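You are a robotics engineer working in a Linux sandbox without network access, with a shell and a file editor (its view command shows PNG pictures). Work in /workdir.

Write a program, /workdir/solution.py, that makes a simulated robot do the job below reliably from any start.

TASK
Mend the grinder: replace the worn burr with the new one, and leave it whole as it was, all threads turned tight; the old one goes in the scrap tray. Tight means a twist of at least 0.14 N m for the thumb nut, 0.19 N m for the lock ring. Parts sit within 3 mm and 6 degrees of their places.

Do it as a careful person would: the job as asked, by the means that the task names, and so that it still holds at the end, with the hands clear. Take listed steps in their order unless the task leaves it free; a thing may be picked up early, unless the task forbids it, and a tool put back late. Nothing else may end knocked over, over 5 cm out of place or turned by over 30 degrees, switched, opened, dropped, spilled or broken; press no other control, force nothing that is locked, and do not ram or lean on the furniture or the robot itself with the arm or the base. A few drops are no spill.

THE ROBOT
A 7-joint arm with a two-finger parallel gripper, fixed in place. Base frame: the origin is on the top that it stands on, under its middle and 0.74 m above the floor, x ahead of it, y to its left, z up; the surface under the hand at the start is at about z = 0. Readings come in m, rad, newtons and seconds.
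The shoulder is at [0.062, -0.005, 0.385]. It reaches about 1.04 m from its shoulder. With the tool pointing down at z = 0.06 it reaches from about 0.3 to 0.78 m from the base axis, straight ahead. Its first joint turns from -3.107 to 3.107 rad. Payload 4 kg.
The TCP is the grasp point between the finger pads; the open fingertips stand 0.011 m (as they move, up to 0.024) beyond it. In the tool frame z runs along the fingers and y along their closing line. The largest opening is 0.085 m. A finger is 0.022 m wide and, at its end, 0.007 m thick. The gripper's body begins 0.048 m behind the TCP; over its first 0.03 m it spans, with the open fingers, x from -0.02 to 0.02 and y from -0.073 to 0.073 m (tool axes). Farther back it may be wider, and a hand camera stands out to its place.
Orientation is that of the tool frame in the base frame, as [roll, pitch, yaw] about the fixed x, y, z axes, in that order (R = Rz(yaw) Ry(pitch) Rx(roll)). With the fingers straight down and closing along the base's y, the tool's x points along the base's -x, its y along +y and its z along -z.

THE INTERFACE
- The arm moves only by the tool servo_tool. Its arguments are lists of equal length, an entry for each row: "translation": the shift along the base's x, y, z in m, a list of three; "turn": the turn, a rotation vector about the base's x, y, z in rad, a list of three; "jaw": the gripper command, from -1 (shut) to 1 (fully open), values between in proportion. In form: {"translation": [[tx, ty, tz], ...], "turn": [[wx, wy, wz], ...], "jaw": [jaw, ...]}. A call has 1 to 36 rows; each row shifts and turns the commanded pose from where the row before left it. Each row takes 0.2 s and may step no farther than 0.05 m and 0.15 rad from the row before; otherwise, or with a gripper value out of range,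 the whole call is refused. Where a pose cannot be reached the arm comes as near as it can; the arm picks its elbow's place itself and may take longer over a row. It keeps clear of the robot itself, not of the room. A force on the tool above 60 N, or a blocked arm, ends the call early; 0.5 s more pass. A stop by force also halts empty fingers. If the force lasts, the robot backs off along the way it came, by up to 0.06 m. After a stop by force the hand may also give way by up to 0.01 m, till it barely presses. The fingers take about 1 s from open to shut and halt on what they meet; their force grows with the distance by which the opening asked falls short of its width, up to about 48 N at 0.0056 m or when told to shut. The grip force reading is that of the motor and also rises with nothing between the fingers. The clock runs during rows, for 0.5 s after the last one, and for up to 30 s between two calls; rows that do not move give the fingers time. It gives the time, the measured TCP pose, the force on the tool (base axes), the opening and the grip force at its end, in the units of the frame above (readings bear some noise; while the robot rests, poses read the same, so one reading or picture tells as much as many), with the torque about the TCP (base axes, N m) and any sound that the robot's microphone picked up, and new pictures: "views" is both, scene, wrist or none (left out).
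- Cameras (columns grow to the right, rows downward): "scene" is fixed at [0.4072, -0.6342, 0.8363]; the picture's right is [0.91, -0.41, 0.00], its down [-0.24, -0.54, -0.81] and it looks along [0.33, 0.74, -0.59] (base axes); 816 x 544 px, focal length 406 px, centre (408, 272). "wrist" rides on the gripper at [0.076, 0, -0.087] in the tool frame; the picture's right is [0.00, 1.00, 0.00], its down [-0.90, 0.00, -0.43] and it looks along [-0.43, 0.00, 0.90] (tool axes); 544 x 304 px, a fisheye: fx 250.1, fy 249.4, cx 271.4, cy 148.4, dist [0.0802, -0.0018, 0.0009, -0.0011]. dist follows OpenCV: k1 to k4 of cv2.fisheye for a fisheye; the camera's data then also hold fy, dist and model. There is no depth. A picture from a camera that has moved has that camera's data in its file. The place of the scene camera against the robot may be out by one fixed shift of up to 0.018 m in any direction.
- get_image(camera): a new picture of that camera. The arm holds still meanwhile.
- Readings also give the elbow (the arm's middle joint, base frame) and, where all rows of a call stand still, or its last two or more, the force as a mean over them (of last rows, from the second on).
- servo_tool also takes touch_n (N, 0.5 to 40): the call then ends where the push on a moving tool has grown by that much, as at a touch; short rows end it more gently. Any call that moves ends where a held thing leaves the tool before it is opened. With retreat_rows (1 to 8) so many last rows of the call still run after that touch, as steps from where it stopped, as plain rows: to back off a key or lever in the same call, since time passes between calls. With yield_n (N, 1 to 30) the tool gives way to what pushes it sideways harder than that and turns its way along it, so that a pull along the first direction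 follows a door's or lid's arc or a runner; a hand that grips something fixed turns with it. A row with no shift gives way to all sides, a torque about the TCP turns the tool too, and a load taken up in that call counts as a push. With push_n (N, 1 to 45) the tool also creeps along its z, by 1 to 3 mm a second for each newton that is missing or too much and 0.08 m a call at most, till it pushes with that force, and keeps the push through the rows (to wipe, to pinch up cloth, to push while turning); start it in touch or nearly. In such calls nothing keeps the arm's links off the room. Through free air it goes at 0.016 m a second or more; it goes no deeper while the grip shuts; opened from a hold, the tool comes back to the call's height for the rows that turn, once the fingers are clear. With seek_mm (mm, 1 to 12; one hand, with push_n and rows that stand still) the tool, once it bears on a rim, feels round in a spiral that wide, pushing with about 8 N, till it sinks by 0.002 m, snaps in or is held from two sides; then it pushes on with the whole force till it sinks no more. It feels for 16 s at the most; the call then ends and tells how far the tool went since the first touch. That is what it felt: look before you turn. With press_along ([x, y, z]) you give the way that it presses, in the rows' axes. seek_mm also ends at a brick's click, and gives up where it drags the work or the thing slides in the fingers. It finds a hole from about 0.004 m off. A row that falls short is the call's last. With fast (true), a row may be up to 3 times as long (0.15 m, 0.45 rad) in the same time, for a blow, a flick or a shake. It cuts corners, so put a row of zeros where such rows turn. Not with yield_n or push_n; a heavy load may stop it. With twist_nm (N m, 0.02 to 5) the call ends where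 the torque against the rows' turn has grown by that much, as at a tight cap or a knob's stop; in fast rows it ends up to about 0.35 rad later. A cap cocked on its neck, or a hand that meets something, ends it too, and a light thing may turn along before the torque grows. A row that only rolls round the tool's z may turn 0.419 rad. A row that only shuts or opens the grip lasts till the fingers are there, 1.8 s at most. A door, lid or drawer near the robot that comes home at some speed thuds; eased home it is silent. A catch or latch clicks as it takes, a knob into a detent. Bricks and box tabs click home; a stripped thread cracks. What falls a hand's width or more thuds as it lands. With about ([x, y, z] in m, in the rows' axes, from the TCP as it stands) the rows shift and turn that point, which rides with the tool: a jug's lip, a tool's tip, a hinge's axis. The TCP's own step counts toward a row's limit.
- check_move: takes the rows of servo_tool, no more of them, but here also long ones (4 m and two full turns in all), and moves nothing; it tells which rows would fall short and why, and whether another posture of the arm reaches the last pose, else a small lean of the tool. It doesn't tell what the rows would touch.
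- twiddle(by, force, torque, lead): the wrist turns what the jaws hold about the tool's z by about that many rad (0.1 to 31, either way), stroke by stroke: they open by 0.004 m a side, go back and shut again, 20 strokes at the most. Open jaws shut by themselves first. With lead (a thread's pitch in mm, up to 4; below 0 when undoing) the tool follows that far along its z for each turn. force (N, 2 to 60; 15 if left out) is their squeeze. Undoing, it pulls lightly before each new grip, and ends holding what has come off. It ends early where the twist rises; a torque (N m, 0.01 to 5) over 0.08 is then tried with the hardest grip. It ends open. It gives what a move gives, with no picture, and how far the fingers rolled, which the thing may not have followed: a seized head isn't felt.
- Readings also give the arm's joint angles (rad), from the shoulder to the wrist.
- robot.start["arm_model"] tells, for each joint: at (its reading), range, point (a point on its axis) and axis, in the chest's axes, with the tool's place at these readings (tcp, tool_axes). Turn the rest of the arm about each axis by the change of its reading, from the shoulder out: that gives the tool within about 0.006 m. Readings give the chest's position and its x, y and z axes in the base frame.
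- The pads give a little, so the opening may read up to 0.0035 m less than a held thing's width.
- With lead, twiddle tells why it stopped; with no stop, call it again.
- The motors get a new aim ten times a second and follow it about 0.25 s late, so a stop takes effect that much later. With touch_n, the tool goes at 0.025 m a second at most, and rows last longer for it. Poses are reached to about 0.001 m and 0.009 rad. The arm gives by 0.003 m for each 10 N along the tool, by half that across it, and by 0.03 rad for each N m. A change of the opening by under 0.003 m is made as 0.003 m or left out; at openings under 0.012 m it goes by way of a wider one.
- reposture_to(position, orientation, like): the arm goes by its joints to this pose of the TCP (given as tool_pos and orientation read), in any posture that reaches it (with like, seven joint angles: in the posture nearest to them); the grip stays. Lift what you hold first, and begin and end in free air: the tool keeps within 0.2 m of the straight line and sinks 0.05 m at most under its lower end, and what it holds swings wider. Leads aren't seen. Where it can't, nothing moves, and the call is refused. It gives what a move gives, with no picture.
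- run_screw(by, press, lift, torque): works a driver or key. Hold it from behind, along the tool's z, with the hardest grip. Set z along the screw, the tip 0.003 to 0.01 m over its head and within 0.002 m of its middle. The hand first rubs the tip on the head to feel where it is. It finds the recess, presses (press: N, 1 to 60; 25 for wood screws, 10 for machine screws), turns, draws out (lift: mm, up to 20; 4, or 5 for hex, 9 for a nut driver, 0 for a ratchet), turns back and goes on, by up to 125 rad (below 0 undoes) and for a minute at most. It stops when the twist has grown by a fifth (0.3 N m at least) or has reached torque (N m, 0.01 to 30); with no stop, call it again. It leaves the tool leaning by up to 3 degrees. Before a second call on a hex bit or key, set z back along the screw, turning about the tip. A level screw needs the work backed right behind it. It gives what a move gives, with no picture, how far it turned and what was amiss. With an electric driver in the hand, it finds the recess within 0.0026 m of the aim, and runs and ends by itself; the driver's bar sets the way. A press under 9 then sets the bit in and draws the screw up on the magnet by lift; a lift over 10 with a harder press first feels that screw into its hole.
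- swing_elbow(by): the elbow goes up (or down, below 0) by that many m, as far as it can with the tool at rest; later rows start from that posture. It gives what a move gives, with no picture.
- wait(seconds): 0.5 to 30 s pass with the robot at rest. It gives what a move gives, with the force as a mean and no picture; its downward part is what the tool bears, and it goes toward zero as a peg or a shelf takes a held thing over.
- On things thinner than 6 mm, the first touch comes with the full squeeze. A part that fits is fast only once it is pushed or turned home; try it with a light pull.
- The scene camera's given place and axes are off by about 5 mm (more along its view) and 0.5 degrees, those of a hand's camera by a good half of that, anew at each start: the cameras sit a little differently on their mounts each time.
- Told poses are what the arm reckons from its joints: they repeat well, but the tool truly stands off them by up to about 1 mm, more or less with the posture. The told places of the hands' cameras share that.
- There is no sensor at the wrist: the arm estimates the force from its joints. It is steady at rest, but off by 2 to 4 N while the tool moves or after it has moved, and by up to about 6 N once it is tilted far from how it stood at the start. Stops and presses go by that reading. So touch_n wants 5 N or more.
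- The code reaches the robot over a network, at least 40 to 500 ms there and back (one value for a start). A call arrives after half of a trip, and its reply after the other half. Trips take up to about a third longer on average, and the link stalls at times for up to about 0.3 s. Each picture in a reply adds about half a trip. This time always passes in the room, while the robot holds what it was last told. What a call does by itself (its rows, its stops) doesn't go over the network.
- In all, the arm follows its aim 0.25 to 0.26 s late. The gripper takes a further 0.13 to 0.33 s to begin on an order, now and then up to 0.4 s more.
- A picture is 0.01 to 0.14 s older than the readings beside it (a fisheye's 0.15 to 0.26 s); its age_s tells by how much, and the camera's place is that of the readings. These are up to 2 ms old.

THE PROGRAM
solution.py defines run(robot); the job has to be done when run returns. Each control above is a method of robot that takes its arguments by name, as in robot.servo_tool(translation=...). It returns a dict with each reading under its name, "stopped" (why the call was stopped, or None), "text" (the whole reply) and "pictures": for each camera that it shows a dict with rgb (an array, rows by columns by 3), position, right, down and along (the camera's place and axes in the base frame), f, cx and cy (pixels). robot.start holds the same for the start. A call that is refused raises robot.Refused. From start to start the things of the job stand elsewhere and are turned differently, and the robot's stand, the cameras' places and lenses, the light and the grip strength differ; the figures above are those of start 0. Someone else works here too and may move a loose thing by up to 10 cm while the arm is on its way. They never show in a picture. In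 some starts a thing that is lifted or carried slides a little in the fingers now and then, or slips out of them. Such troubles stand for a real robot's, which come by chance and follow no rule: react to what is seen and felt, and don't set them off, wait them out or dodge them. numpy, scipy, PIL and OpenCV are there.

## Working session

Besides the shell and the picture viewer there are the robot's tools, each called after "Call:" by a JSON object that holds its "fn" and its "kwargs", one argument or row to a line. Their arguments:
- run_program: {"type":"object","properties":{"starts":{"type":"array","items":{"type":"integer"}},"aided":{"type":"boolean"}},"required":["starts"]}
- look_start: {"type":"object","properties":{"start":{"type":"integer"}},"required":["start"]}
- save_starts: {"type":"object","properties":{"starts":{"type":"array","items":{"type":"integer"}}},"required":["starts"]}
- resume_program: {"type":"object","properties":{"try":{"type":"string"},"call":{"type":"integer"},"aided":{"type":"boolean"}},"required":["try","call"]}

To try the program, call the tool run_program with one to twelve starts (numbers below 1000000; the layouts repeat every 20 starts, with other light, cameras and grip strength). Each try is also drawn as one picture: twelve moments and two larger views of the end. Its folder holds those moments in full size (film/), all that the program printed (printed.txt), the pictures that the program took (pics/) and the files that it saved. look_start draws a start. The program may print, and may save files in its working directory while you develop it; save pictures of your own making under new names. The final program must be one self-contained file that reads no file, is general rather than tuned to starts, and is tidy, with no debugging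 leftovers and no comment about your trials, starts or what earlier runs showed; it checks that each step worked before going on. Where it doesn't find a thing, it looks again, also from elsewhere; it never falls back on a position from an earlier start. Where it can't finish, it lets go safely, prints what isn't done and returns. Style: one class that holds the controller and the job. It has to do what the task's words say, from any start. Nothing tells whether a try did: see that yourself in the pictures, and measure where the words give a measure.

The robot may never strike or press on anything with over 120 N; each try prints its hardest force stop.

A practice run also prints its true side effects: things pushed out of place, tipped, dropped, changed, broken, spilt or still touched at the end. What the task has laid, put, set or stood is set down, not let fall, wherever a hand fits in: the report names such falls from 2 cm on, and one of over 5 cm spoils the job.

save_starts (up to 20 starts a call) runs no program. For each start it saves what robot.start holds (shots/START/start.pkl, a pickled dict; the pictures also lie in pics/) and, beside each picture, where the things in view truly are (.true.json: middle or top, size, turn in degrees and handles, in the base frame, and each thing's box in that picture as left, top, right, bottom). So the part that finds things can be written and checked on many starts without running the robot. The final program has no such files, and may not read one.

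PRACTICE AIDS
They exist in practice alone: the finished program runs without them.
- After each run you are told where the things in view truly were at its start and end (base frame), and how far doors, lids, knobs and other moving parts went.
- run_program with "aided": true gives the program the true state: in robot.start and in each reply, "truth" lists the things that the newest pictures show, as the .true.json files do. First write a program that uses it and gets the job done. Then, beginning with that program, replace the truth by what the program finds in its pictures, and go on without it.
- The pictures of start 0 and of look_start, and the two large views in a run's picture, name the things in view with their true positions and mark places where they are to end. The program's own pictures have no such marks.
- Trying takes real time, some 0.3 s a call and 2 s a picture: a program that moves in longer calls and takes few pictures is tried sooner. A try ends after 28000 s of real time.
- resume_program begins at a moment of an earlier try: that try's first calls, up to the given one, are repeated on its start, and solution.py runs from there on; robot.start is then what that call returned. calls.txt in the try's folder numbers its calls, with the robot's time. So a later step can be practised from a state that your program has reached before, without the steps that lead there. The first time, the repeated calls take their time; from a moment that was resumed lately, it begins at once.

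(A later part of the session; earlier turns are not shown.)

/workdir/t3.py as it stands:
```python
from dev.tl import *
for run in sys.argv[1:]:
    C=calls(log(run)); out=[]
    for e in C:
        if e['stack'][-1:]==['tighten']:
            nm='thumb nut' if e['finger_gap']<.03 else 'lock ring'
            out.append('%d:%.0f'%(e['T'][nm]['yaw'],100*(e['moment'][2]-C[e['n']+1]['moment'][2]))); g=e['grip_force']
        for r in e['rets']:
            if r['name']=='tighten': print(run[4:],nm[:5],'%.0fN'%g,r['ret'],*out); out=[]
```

Call:
{"fn": "run_program", "kwargs": {
  "starts": [300,301,302,303,304,305,306,307,308,309,310,311]
}}

```text
start 300: the program ran to its end; ended at 1138 s after 578 calls; force stops 0; side effects: none; picture: runs/030_start300/film.png
truly, at the start (base frame, m): new burr middle [0.38, -0.059, 0.013], turned 11.0 degrees; lock ring middle [0.39, 0.12, 0.153], turned 0.0 degrees; bean hopper middle [0.39, 0.12, 0.192], turned 0.0 degrees; hopper lid middle [0.39, 0.12, 0.23], turned 0.0 degrees; scrap tray top [0.679, 0.204, 0.004], turned -6.0 degrees
truly, at the end (base frame, m): lock ring middle [0.39, 0.12, 0.153], turned 98.0 degrees; bean hopper middle [0.39, 0.12, 0.192], turned 3.0 degrees; hopper lid middle [0.39, 0.12, 0.23], turned -1.0 degrees; worn burr middle [0.679, 0.205, 0.017], turned 15.0 degrees; scrap tray top [0.679, 0.204, 0.004], turned -6.0 degrees; scrap tray middle [0.679, 0.204, 0.013], turned -6.0 degrees
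The grinder is whole with its new burr, and the worn one is in the scrap tray.

start 301: the program ran to its end; ended at 1145 s after 613 calls; force stops 0; side effects: none; picture: runs/030_start301/film.png
truly, at the start (base frame, m): new burr middle [0.256, 0.14, 0.013], turned 137.0 degrees; lock ring middle [0.44, 0.17, 0.153], turned 0.0 degrees; bean hopper middle [0.44, 0.17, 0.192], turned 0.0 degrees; hopper lid middle [0.44, 0.17, 0.23], turned 0.0 degrees; scrap tray top [0.622, 0.147, 0.004], turned -35.0 degrees
truly, at the end (base frame, m): lock ring middle [0.44, 0.17, 0.153], turned 108.0 degrees; bean hopper middle [0.44, 0.17, 0.192], turned 0.0 degrees; hopper lid middle [0.44, 0.171, 0.23], turned 0.0 degrees; worn burr middle [0.62, 0.147, 0.017], turned 14.0 degrees; scrap tray top [0.622, 0.147, 0.004], turned -35.0 degrees; scrap tray middle [0.622, 0.147, 0.013], turned -35.0 degrees
The grinder is whole with its new burr, and the worn one is in the scrap tray.

start 302: the program ran to its end; ended at 1207 s after 594 calls; force stops 0; side effects: none; picture: runs/030_start302/film.png
truly, at the start (base frame, m): new burr middle [0.46, 0.164, 0.013], turned -57.0 degrees; lock ring middle [0.44, 0.27, 0.153], turned 0.0 degrees; bean hopper middle [0.44, 0.27, 0.192], turned 0.0 degrees; hopper lid middle [0.44, 0.27, 0.23], turned 0.0 degrees; scrap tray top [0.604, 0.43, 0.004], turned 28.0 degrees; leaflet middle [0.12, 0.496, 0.133], turned -9.0 degrees
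truly, at the end (base frame, m): lock ring middle [0.44, 0.27, 0.153], turned 105.0 degrees; bean hopper middle [0.44, 0.27, 0.192], turned 0.0 degrees; hopper lid middle [0.44, 0.27, 0.23], turned 0.0 degrees; worn burr middle [0.604, 0.43, 0.017], turned 41.0 degrees; scrap tray top [0.604, 0.43, 0.004], turned 28.0 degrees; scrap tray middle [0.604, 0.43, 0.013], turned 28.0 degrees
The grinder is whole with its new burr, and the worn one is in the scrap tray.

start 303: the program ran to its end; ended at 1400 s after 619 calls; force stops 0; side effects: none; picture: runs/030_start303/film.png
truly, at the start (base frame, m): new burr middle [0.377, 0.083, 0.013], turned -110.0 degrees; lock ring middle [0.34, 0.22, 0.153], turned 0.0 degrees; bean hopper middle [0.34, 0.22, 0.192], turned 0.0 degrees; hopper lid middle [0.34, 0.22, 0.23], turned 0.0 degrees; scrap tray top [0.573, 0.205, 0.004], turned 32.0 degrees
truly, at the end (base frame, m): lock ring middle [0.34, 0.22, 0.153], turned 105.0 degrees; bean hopper middle [0.34, 0.22, 0.192], turned -1.0 degrees; hopper lid middle [0.34, 0.22, 0.23], turned 0.0 degrees; worn burr middle [0.572, 0.204, 0.017], turned 25.0 degrees; scrap tray top [0.573, 0.205, 0.004], turned 32.0 degrees; scrap tray middle [0.573, 0.205, 0.013], turned 32.0 degrees
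The grinder is whole with its new burr, and the worn one is in the scrap tray.

start 304: the program ran to its end; ended at 1223 s after 694 calls; force stops 0; side effects: none; picture: runs/030_start304/film.png
truly, at the start (base frame, m): new burr middle [0.404, 0.096, 0.013], turned -132.0 degrees; lock ring middle [0.502, -0.12, 0.153], turned -45.0 degrees; bean hopper middle [0.502, -0.12, 0.192], turned -45.0 degrees; hopper lid middle [0.502, -0.12, 0.23], turned -45.0 degrees; scrap tray top [0.726, -0.323, 0.004], turned -37.0 degrees
truly, at the end (base frame, m): lock ring middle [0.502, -0.12, 0.153], turned 60.0 degrees; bean hopper middle [0.502, -0.12, 0.192], turned -45.0 degrees; hopper lid middle [0.502, -0.12, 0.23], turned -45.0 degrees; worn burr middle [0.724, -0.318, 0.017], turned 15.0 degrees; scrap tray top [0.726, -0.323, 0.004], turned -37.0 degrees; scrap tray middle [0.726, -0.323, 0.013], turned -37.0 degrees
The grinder is whole with its new burr, and the worn one is in the scrap tray.

start 305: the program ran to its end; ended at 1206 s after 632 calls; force stops 0; side effects: none; picture: runs/030_start305/film.png
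truly, at the start (base frame, m): new burr middle [0.1, -0.239, 0.013], turned 124.0 degrees; lock ring middle [0.17, -0.39, 0.153], turned -90.0 degrees; bean hopper middle [0.17, -0.39, 0.192], turned -90.0 degrees; hopper lid middle [0.17, -0.39, 0.23], turned -90.0 degrees; scrap tray top [0.337, -0.61, 0.004], turned -127.0 degrees; leaflet middle [0.509, -0.161, 0.133], turned -81.0 degrees
truly, at the end (base frame, m): lock ring middle [0.17, -0.39, 0.153], turned 15.0 degrees; bean hopper middle [0.17, -0.39, 0.192], turned -89.0 degrees; hopper lid middle [0.17, -0.39, 0.23], turned -90.0 degrees; worn burr middle [0.338, -0.61, 0.017], turned -69.0 degrees; scrap tray top [0.337, -0.61, 0.004], turned -127.0 degrees; scrap tray middle [0.337, -0.61, 0.013], turned -127.0 degrees
The grinder is whole with its new burr, and the worn one is in the scrap tray.

start 306: the program ran to its end; ended at 1268 s after 612 calls; force stops 0; side effects: none; picture: runs/030_start306/film.png
truly, at the start (base frame, m): new burr middle [0.389, 0.167, 0.013], turned -77.0 degrees; lock ring middle [0.34, 0.27, 0.153], turned 0.0 degrees; bean hopper middle [0.34, 0.27, 0.192], turned 0.0 degrees; hopper lid middle [0.34, 0.27, 0.23], turned 0.0 degrees; scrap tray top [0.659, 0.369, 0.004], turned 25.0 degrees
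truly, at the end (base frame, m): lock ring middle [0.34, 0.27, 0.153], turned 107.0 degrees; bean hopper middle [0.339, 0.27, 0.192], turned -2.0 degrees; hopper lid middle [0.34, 0.27, 0.23], turned 0.0 degrees; worn burr middle [0.66, 0.37, 0.017], turned 36.0 degrees; scrap tray top [0.659, 0.369, 0.004], turned 25.0 degrees
The grinder is whole with its new burr, and the worn one is in the scrap tray.

start 307: the program ran to its end; ended at 1537 s after 782 calls; force stops 0; side effects: none; picture: runs/030_start307/film.png
truly, at the start (base frame, m): new burr middle [0.397, 0.192, 0.013], turned -23.0 degrees; lock ring middle [0.54, 0.17, 0.153], turned 0.0 degrees; bean hopper middle [0.54, 0.17, 0.192], turned 0.0 degrees; hopper lid middle [0.54, 0.17, 0.23], turned 0.0 degrees; scrap tray top [0.831, 0.263, 0.004], turned -5.0 degrees
truly, at the end (base frame, m): lock ring middle [0.54, 0.17, 0.153], turned 103.0 degrees; bean hopper middle [0.54, 0.17, 0.192], turned 4.0 degrees; hopper lid middle [0.54, 0.17, 0.23], turned -42.0 degrees; worn burr middle [0.825, 0.264, 0.017], turned 19.0 degrees; scrap tray top [0.831, 0.263, 0.004], turned -5.0 degrees; scrap tray middle [0.831, 0.263, 0.013], turned -5.0 degrees
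The grinder is whole with its new burr, and the worn one is in the scrap tray.

start 308: the program ran to its end; ended at 1184 s after 669 calls; force stops 0; side effects: none; picture: runs/030_start308/film.png
truly, at the start (base frame, m): new burr middle [0.357, 0.26, 0.013], turned 81.0 degrees; lock ring middle [0.49, 0.12, 0.153], turned 0.0 degrees; bean hopper middle [0.49, 0.12, 0.192], turned 0.0 degrees; hopper lid middle [0.49, 0.12, 0.23], turned 0.0 degrees; scrap tray top [0.744, 0.262, 0.004], turned -20.0 degrees; leaflet middle [0.087, 0.371, 0.133], turned -9.0 degrees
truly, at the end (base frame, m): lock ring middle [0.49, 0.12, 0.153], turned 105.0 degrees; bean hopper middle [0.49, 0.12, 0.192], turned 1.0 degrees; hopper lid middle [0.491, 0.12, 0.23], turned 0.0 degrees; worn burr middle [0.741, 0.263, 0.017], turned 18.0 degrees; scrap tray top [0.744, 0.262, 0.004], turned -20.0 degrees; scrap tray middle [0.744, 0.262, 0.013], turned -20.0 degrees
The grinder is whole with its new burr, and the worn one is in the scrap tray.

start 309: the program ran to its end; ended at 1175 s after 625 calls; force stops 0; side effects: none; picture: runs/030_start309/film.png
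truly, at the start (base frame, m): new burr middle [0.375, 0.206, 0.013], turned -175.0 degrees; lock ring middle [0.54, 0.17, 0.153], turned 0.0 degrees; bean hopper middle [0.54, 0.17, 0.192], turned 0.0 degrees; hopper lid middle [0.54, 0.17, 0.23], turned 0.0 degrees; scrap tray top [0.754, 0.169, 0.004], turned -24.0 degrees
truly, at the end (base frame, m): lock ring middle [0.54, 0.17, 0.153], turned 77.0 degrees; bean hopper middle [0.54, 0.17, 0.192], turned 1.0 degrees; hopper lid middle [0.541, 0.17, 0.23], turned 0.0 degrees; worn burr middle [0.752, 0.169, 0.017], turned 11.0 degrees; scrap tray top [0.754, 0.169, 0.004], turned -24.0 degrees; scrap tray middle [0.754, 0.169, 0.013], turned -24.0 degrees
The grinder is whole with its new burr, and the worn one is in the scrap tray.

start 310: the program ran to its end; ended at 1222 s after 603 calls; force stops 0; side effects: none; picture: runs/030_start310/film.png
truly, at the start (base frame, m): new burr middle [0.014, 0.696, 0.013], turned 80.0 degrees; lock ring middle [0.22, 0.51, 0.153], turned -90.0 degrees; bean hopper middle [0.22, 0.51, 0.192], turned -90.0 degrees; hopper lid middle [0.22, 0.51, 0.23], turned -90.0 degrees; scrap tray top [0.343, 0.364, 0.004], turned -75.0 degrees
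truly, at the end (base frame, m): lock ring middle [0.22, 0.51, 0.153], turned 14.0 degrees; bean hopper middle [0.22, 0.51, 0.192], turned -90.0 degrees; hopper lid middle [0.22, 0.51, 0.23], turned -90.0 degrees; worn burr middle [0.348, 0.367, 0.017], turned -124.0 degrees; scrap tray top [0.343, 0.364, 0.004], turned -75.0 degrees; scrap tray middle [0.343, 0.364, 0.013], turned -75.0 degrees
The grinder is whole with its new burr, and the worn one is in the scrap tray.

start 311: the program ran to its end; ended at 1147 s after 452 calls; force stops 0; side effects: none; picture: runs/030_start311/film.png
truly, at the start (base frame, m): new burr middle [0.262, 0.193, 0.013], turned -31.0 degrees; lock ring middle [0.39, 0.27, 0.153], turned 0.0 degrees; bean hopper middle [0.39, 0.27, 0.192], turned 0.0 degrees; hopper lid middle [0.39, 0.27, 0.23], turned 0.0 degrees; scrap tray top [0.547, 0.271, 0.004], turned -8.0 degrees; scrap tray middle [0.547, 0.271, 0.013], turned -8.0 degrees
truly, at the end (base frame, m): new burr middle [0.043, 0.118, 0.013], turned 139.0 degrees; bean feeder middle [0.691, 0.014, 0.005], turned 4.0 degrees; thumb nut middle [0.583, 0.038, 0.006], turned -61.0 degrees; ring burr middle [0.622, 0.143, 0.014], turned 17.0 degrees; lock ring middle [0.471, 0.026, 0.018], turned 2.0 degrees; bean hopper middle [0.51, 0.13, 0.03], turned 19.0 degrees; hopper lid middle [0.391, 0.102, 0.014], turned 21.0 degrees; worn burr middle [0.547, 0.275, 0.017], turned 43.0 degrees; scrap tray top [0.547, 0.271, 0.004], turned -8.0 degrees; scrap tray middle [0.547, 0.271, 0.013], turned -8.0 degrees
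Stopped: the new burr was not found on the table. Not done: fit the new burr, fit the feeder, fit the thumb nut, fit the ring burr, fit the lock ring, fit the hopper, fit the lid.
```

```bash
cd /workdir; python3 t3.py 026_start203 026_start206 026_start201 027_start215 026_start207 | grep lock; grep -n -i "left the tool\|thud" runs/030_start311/calls.txt | head; sed -n '255,262p' runs/030_start311/calls.txt | cut -c1-220
```

```text
start203 lock  21N True 65:42 65:43 65:44
start206 lock  19N True 72:10 71:25 70:26 69:30 69:53 69:29
start201 lock  21N True 89:39 89:41 89:33
start215 lock  22N True 65:15 65:19 65:41 65:44 65:39
start207 lock  19N True 165:32 165:20 165:17 165:40 165:40
255 501.2 s servo_tool
256 502.8 s servo_tool
257 505.5 s servo_tool
258 506.7 s servo_tool
259 509.9 s servo_tool
260 512.1 s servo_tool
261 513.8 s servo_tool
262 518.8 s servo_tool
```

View /workdir/runs/030_start311/film.png

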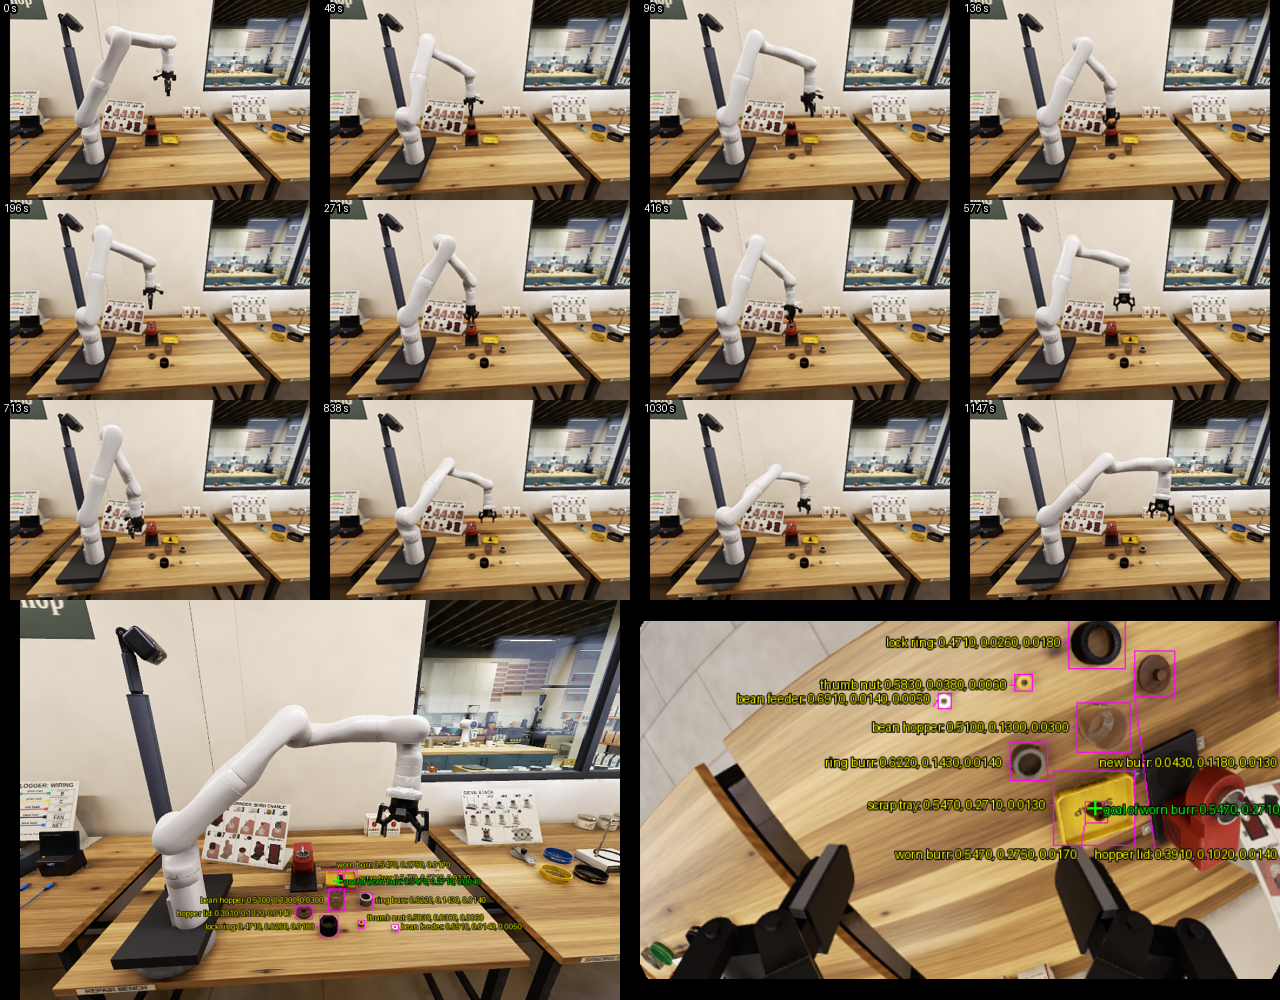

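```bash
cd /workdir && cmp solution.py keep/v030.py && echo same && wc -l solution.py && ls runs | tail -15
```

```text
same
1288 solution.py
029_start254
029_start257
029_start259
030_start300
030_start301
030_start302
030_start303
030_start304
030_start305
030_start306
030_start307
030_start308
030_start309
030_start310
030_start311
```

Call:
{"fn": "run_program", "kwargs": {
  "starts": [312,313,314,315,316,317,318,319,320,321,322,323]
}}

```text
start 312: the program ran to its end; ended at 1194 s after 656 calls; force stops 0; side effects: none; picture: runs/031_start312/film.png
truly, at the start (base frame, m): new burr middle [0.366, 0.088, 0.013], turned -98.0 degrees; lock ring middle [0.49, 0.12, 0.153], turned 0.0 degrees; bean hopper middle [0.49, 0.12, 0.192], turned 0.0 degrees; hopper lid middle [0.49, 0.12, 0.23], turned 0.0 degrees; scrap tray top [0.712, 0.282, 0.004], turned -6.0 degrees
truly, at the end (base frame, m): lock ring middle [0.49, 0.12, 0.153], turned 100.0 degrees; bean hopper middle [0.49, 0.12, 0.192], turned 0.0 degrees; hopper lid middle [0.49, 0.12, 0.23], turned 0.0 degrees; worn burr middle [0.71, 0.283, 0.017], turned 20.0 degrees; scrap tray top [0.712, 0.282, 0.004], turned -6.0 degrees; scrap tray middle [0.712, 0.282, 0.013], turned -6.0 degrees
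The grinder is whole with its new burr, and the worn one is in the scrap tray.

start 313: the program ran to its end; ended at 1385 s after 674 calls; force stops 0; side effects: none; picture: runs/031_start313/film.png
truly, at the start (base frame, m): new burr middle [0.26, 0.122, 0.013], turned 80.0 degrees; lock ring middle [0.39, 0.17, 0.153], turned 0.0 degrees; bean hopper middle [0.39, 0.17, 0.192], turned 0.0 degrees; hopper lid middle [0.39, 0.17, 0.23], turned 0.0 degrees; scrap tray top [0.564, 0.23, 0.004], turned 26.0 degrees
truly, at the end (base frame, m): lock ring middle [0.39, 0.17, 0.153], turned 105.0 degrees; bean hopper middle [0.389, 0.17, 0.192], turned 0.0 degrees; hopper lid middle [0.39, 0.17, 0.23], turned 0.0 degrees; worn burr middle [0.562, 0.23, 0.017], turned 25.0 degrees; scrap tray top [0.564, 0.23, 0.004], turned 26.0 degrees; scrap tray middle [0.564, 0.23, 0.013], turned 26.0 degrees
The grinder is whole with its new burr, and the worn one is in the scrap tray.

start 314: the program ran to its end; ended at 1190 s after 615 calls; force stops 0; side effects: none; picture: runs/031_start314/film.png
truly, at the start (base frame, m): new burr middle [0.678, 0.33, 0.013], turned -87.0 degrees; lock ring middle [0.445, 0.134, 0.153], turned -135.0 degrees; bean hopper middle [0.445, 0.134, 0.192], turned -135.0 degrees; hopper lid middle [0.445, 0.134, 0.23], turned -135.0 degrees; scrap tray top [0.365, -0.182, 0.004], turned -149.0 degrees
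truly, at the end (base frame, m): lock ring middle [0.445, 0.134, 0.153], turned -31.0 degrees; bean hopper middle [0.446, 0.135, 0.192], turned -135.0 degrees; hopper lid middle [0.445, 0.134, 0.23], turned -135.0 degrees; worn burr middle [0.365, -0.182, 0.017], turned 150.0 degrees; scrap tray top [0.365, -0.182, 0.004], turned -149.0 degrees
The grinder is whole with its new burr, and the worn one is in the scrap tray.

start 315: the program ran to its end; ended at 1194 s after 579 calls; force stops 0; side effects: none; picture: runs/031_start315/film.png
truly, at the start (base frame, m): new burr middle [0.346, 0.237, 0.013], turned -104.0 degrees; lock ring middle [0.49, 0.27, 0.153], turned 0.0 degrees; bean hopper middle [0.49, 0.27, 0.192], turned 0.0 degrees; hopper lid middle [0.49, 0.27, 0.23], turned 0.0 degrees; scrap tray top [0.675, 0.425, 0.004], turned 34.0 degrees
truly, at the end (base frame, m): lock ring middle [0.49, 0.27, 0.153], turned 99.0 degrees; bean hopper middle [0.49, 0.27, 0.192], turned 0.0 degrees; hopper lid middle [0.491, 0.27, 0.23], turned 0.0 degrees; worn burr middle [0.672, 0.424, 0.017], turned 35.0 degrees; scrap tray top [0.675, 0.425, 0.004], turned 34.0 degrees; scrap tray middle [0.675, 0.425, 0.013], turned 34.0 degrees
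The grinder is whole with its new burr, and the worn one is in the scrap tray.

start 316: the program ran to its end; ended at 1378 s after 607 calls; force stops 0; side effects: burr cone worn was dropped, not set down; picture: runs/031_start316/film.png
truly, at the start (base frame, m): new burr middle [0.32, 0.13, 0.013], turned -76.0 degrees; lock ring middle [0.49, 0.27, 0.153], turned 0.0 degrees; bean hopper middle [0.49, 0.27, 0.192], turned 0.0 degrees; hopper lid middle [0.49, 0.27, 0.23], turned 0.0 degrees; scrap tray top [0.75, 0.321, 0.004], turned 31.0 degrees
truly, at the end (base frame, m): lock ring middle [0.49, 0.27, 0.153], turned 99.0 degrees; bean hopper middle [0.49, 0.27, 0.192], turned 0.0 degrees; hopper lid middle [0.489, 0.27, 0.23], turned -30.0 degrees; worn burr middle [0.755, 0.326, 0.017], turned 154.0 degrees; scrap tray top [0.75, 0.321, 0.004], turned 31.0 degrees; scrap tray middle [0.75, 0.321, 0.013], turned 31.0 degrees
The grinder is whole with its new burr, and the worn one is in the scrap tray.

start 317: the program ran to its end; ended at 1299 s after 650 calls; force stops 0; side effects: none; picture: runs/031_start317/film.png
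truly, at the start (base frame, m): new burr middle [0.066, -0.268, 0.013], turned -172.0 degrees; lock ring middle [0.12, -0.44, 0.153], turned -90.0 degrees; bean hopper middle [0.12, -0.44, 0.192], turned -90.0 degrees; hopper lid middle [0.12, -0.44, 0.23], turned -90.0 degrees; scrap tray top [0.263, -0.732, 0.004], turned -71.0 degrees
truly, at the end (base frame, m): lock ring middle [0.12, -0.44, 0.153], turned 16.0 degrees; bean hopper middle [0.12, -0.44, 0.192], turned -89.0 degrees; hopper lid middle [0.119, -0.44, 0.23], turned -90.0 degrees; worn burr middle [0.263, -0.729, 0.017], turned -76.0 degrees; scrap tray top [0.263, -0.732, 0.004], turned -71.0 degrees
The grinder is whole with its new burr, and the worn one is in the scrap tray.

start 318: the program ran to its end; ended at 1832 s after 771 calls; force stops 0; side effects: none; picture: runs/031_start318/film.png
truly, at the start (base frame, m): new burr middle [0.368, 0.148, 0.013], turned -22.0 degrees; lock ring middle [0.49, 0.22, 0.153], turned 0.0 degrees; bean hopper middle [0.49, 0.22, 0.192], turned 0.0 degrees; hopper lid middle [0.49, 0.22, 0.23], turned 0.0 degrees; scrap tray top [0.639, 0.133, 0.004], turned 27.0 degrees
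truly, at the end (base frame, m): lock ring middle [0.49, 0.22, 0.153], turned 106.0 degrees; bean hopper middle [0.49, 0.22, 0.192], turned -111.0 degrees; hopper lid middle [0.49, 0.22, 0.23], turned -1.0 degrees; worn burr middle [0.638, 0.132, 0.017], turned 12.0 degrees; scrap tray top [0.639, 0.133, 0.004], turned 27.0 degrees; scrap tray middle [0.639, 0.133, 0.013], turned 27.0 degrees
The grinder is whole with its new burr, and the worn one is in the scrap tray.

start 319: the program ran to its end; ended at 1133 s after 631 calls; force stops 0; side effects: none; picture: runs/031_start319/film.png
truly, at the start (base frame, m): new burr middle [0.495, -0.652, 0.013], turned 112.0 degrees; lock ring middle [0.205, -0.587, 0.153], turned 135.0 degrees; bean hopper middle [0.205, -0.587, 0.192], turned 135.0 degrees; hopper lid middle [0.205, -0.587, 0.23], turned 135.0 degrees; scrap tray top [-0.005, -0.525, 0.004], turned 158.0 degrees
truly, at the end (base frame, m): lock ring middle [0.205, -0.587, 0.153], turned -129.0 degrees; bean hopper middle [0.205, -0.587, 0.192], turned 134.0 degrees; hopper lid middle [0.206, -0.588, 0.23], turned 135.0 degrees; worn burr middle [-0.007, -0.528, 0.017], turned 82.0 degrees; scrap tray top [-0.005, -0.525, 0.004], turned 158.0 degrees; scrap tray middle [-0.005, -0.525, 0.013], turned 158.0 degrees
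The grinder is whole with its new burr, and the worn one is in the scrap tray.

start 320: the program ran to its end; ended at 1132 s after 599 calls; force stops 0; side effects: none; picture: runs/031_start320/film.png
truly, at the start (base frame, m): new burr middle [0.38, -0.059, 0.013], turned 11.0 degrees; lock ring middle [0.39, 0.12, 0.153], turned 0.0 degrees; bean hopper middle [0.39, 0.12, 0.192], turned 0.0 degrees; hopper lid middle [0.39, 0.12, 0.23], turned 0.0 degrees; scrap tray top [0.679, 0.204, 0.004], turned -6.0 degrees
truly, at the end (base frame, m): lock ring middle [0.39, 0.12, 0.153], turned 114.0 degrees; bean hopper middle [0.39, 0.12, 0.192], turned 0.0 degrees; hopper lid middle [0.39, 0.12, 0.23], turned 0.0 degrees; worn burr middle [0.678, 0.204, 0.017], turned 13.0 degrees; scrap tray top [0.679, 0.204, 0.004], turned -6.0 degrees; scrap tray middle [0.679, 0.204, 0.013], turned -6.0 degrees
The grinder is whole with its new burr, and the worn one is in the scrap tray.

start 321: the program ran to its end; ended at 1200 s after 605 calls; force stops 0; side effects: none; picture: runs/031_start321/film.png
truly, at the start (base frame, m): new burr middle [0.256, 0.14, 0.013], turned 137.0 degrees; lock ring middle [0.44, 0.17, 0.153], turned 0.0 degrees; bean hopper middle [0.44, 0.17, 0.192], turned 0.0 degrees; hopper lid middle [0.44, 0.17, 0.23], turned 0.0 degrees; scrap tray top [0.622, 0.147, 0.004], turned -35.0 degrees
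truly, at the end (base frame, m): lock ring middle [0.44, 0.17, 0.153], turned 91.0 degrees; bean hopper middle [0.44, 0.17, 0.192], turned 1.0 degrees; hopper lid middle [0.44, 0.17, 0.23], turned -1.0 degrees; worn burr middle [0.62, 0.146, 0.017], turned 15.0 degrees; scrap tray top [0.622, 0.147, 0.004], turned -35.0 degrees; scrap tray middle [0.622, 0.147, 0.013], turned -35.0 degrees
The grinder is whole with its new burr, and the worn one is in the scrap tray.

start 322: the program ran to its end; ended at 1309 s after 575 calls; force stops 0; side effects: none; picture: runs/031_start322/film.png
truly, at the start (base frame, m): new burr middle [0.46, 0.164, 0.013], turned -57.0 degrees; lock ring middle [0.44, 0.27, 0.153], turned 0.0 degrees; bean hopper middle [0.44, 0.27, 0.192], turned 0.0 degrees; hopper lid middle [0.44, 0.27, 0.23], turned 0.0 degrees; scrap tray top [0.604, 0.43, 0.004], turned 28.0 degrees; leaflet middle [0.12, 0.496, 0.133], turned -9.0 degrees
truly, at the end (base frame, m): lock ring middle [0.44, 0.27, 0.153], turned 105.0 degrees; bean hopper middle [0.44, 0.27, 0.192], turned -1.0 degrees; hopper lid middle [0.44, 0.27, 0.23], turned -1.0 degrees; worn burr middle [0.604, 0.43, 0.017], turned 39.0 degrees; scrap tray top [0.604, 0.43, 0.004], turned 28.0 degrees; scrap tray middle [0.604, 0.43, 0.013], turned 28.0 degrees
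The grinder is whole with its new burr, and the worn one is in the scrap tray.

start 323: the program ran to its end; ended at 1132 s after 601 calls; force stops 0; side effects: none; picture: runs/031_start323/film.png
truly, at the start (base frame, m): new burr middle [0.377, 0.083, 0.013], turned -110.0 degrees; lock ring middle [0.34, 0.22, 0.153], turned 0.0 degrees; bean hopper middle [0.34, 0.22, 0.192], turned 0.0 degrees; hopper lid middle [0.34, 0.22, 0.23], turned 0.0 degrees; scrap tray top [0.573, 0.205, 0.004], turned 32.0 degrees
truly, at the end (base frame, m): lock ring middle [0.34, 0.22, 0.153], turned 92.0 degrees; bean hopper middle [0.34, 0.22, 0.192], turned 3.0 degrees; hopper lid middle [0.34, 0.221, 0.23], turned 0.0 degrees; worn burr middle [0.572, 0.205, 0.017], turned 25.0 degrees; scrap tray top [0.573, 0.205, 0.004], turned 32.0 degrees; scrap tray middle [0.573, 0.205, 0.013], turned 32.0 degrees
The grinder is whole with its new burr, and the worn one is in the scrap tray.
```

```bash
cd /workdir; for s in 316 318; do echo == $s; cat runs/031_start$s/printed.txt; ls runs/031_start$s; done; head -30 runs/031_start316/calls.txt
```

```text
== 316
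The grinder is whole with its new burr, and the worn one is in the scrap tray.
calls.txt
film
film.png
pics
printed.txt
solution.py
== 318
The grinder is whole with its new burr, and the worn one is in the scrap tray.
calls.txt
film
film.png
pics
printed.txt
solution.py
1 7.4 s reposture_to
2 8.5 s servo_tool
3 10.5 s servo_tool
4 13.1 s servo_tool
5 16.6 s servo_tool
6 19.2 s servo_tool
7 22.3 s servo_tool
8 25.7 s servo_tool
9 28.2 s servo_tool
10 30.8 s servo_tool
11 35.2 s servo_tool
12 37.7 s servo_tool
13 39.7 s servo_tool
14 42.9 s servo_tool
15 46.3 s servo_tool
16 47.8 s servo_tool
17 50.2 s servo_tool
18 52.4 s servo_tool
19 55.0 s servo_tool
20 57.2 s servo_tool
21 58.4 s servo_tool
22 61.6 s servo_tool
23 64.4 s servo_tool
24 66.5 s servo_tool
25 70.7 s servo_tool
26 72.4 s servo_tool
27 74.1 s servo_tool
28 77.3 s servo_tool
29 80.1 s servo_tool
30 82.1 s servo_tool
```

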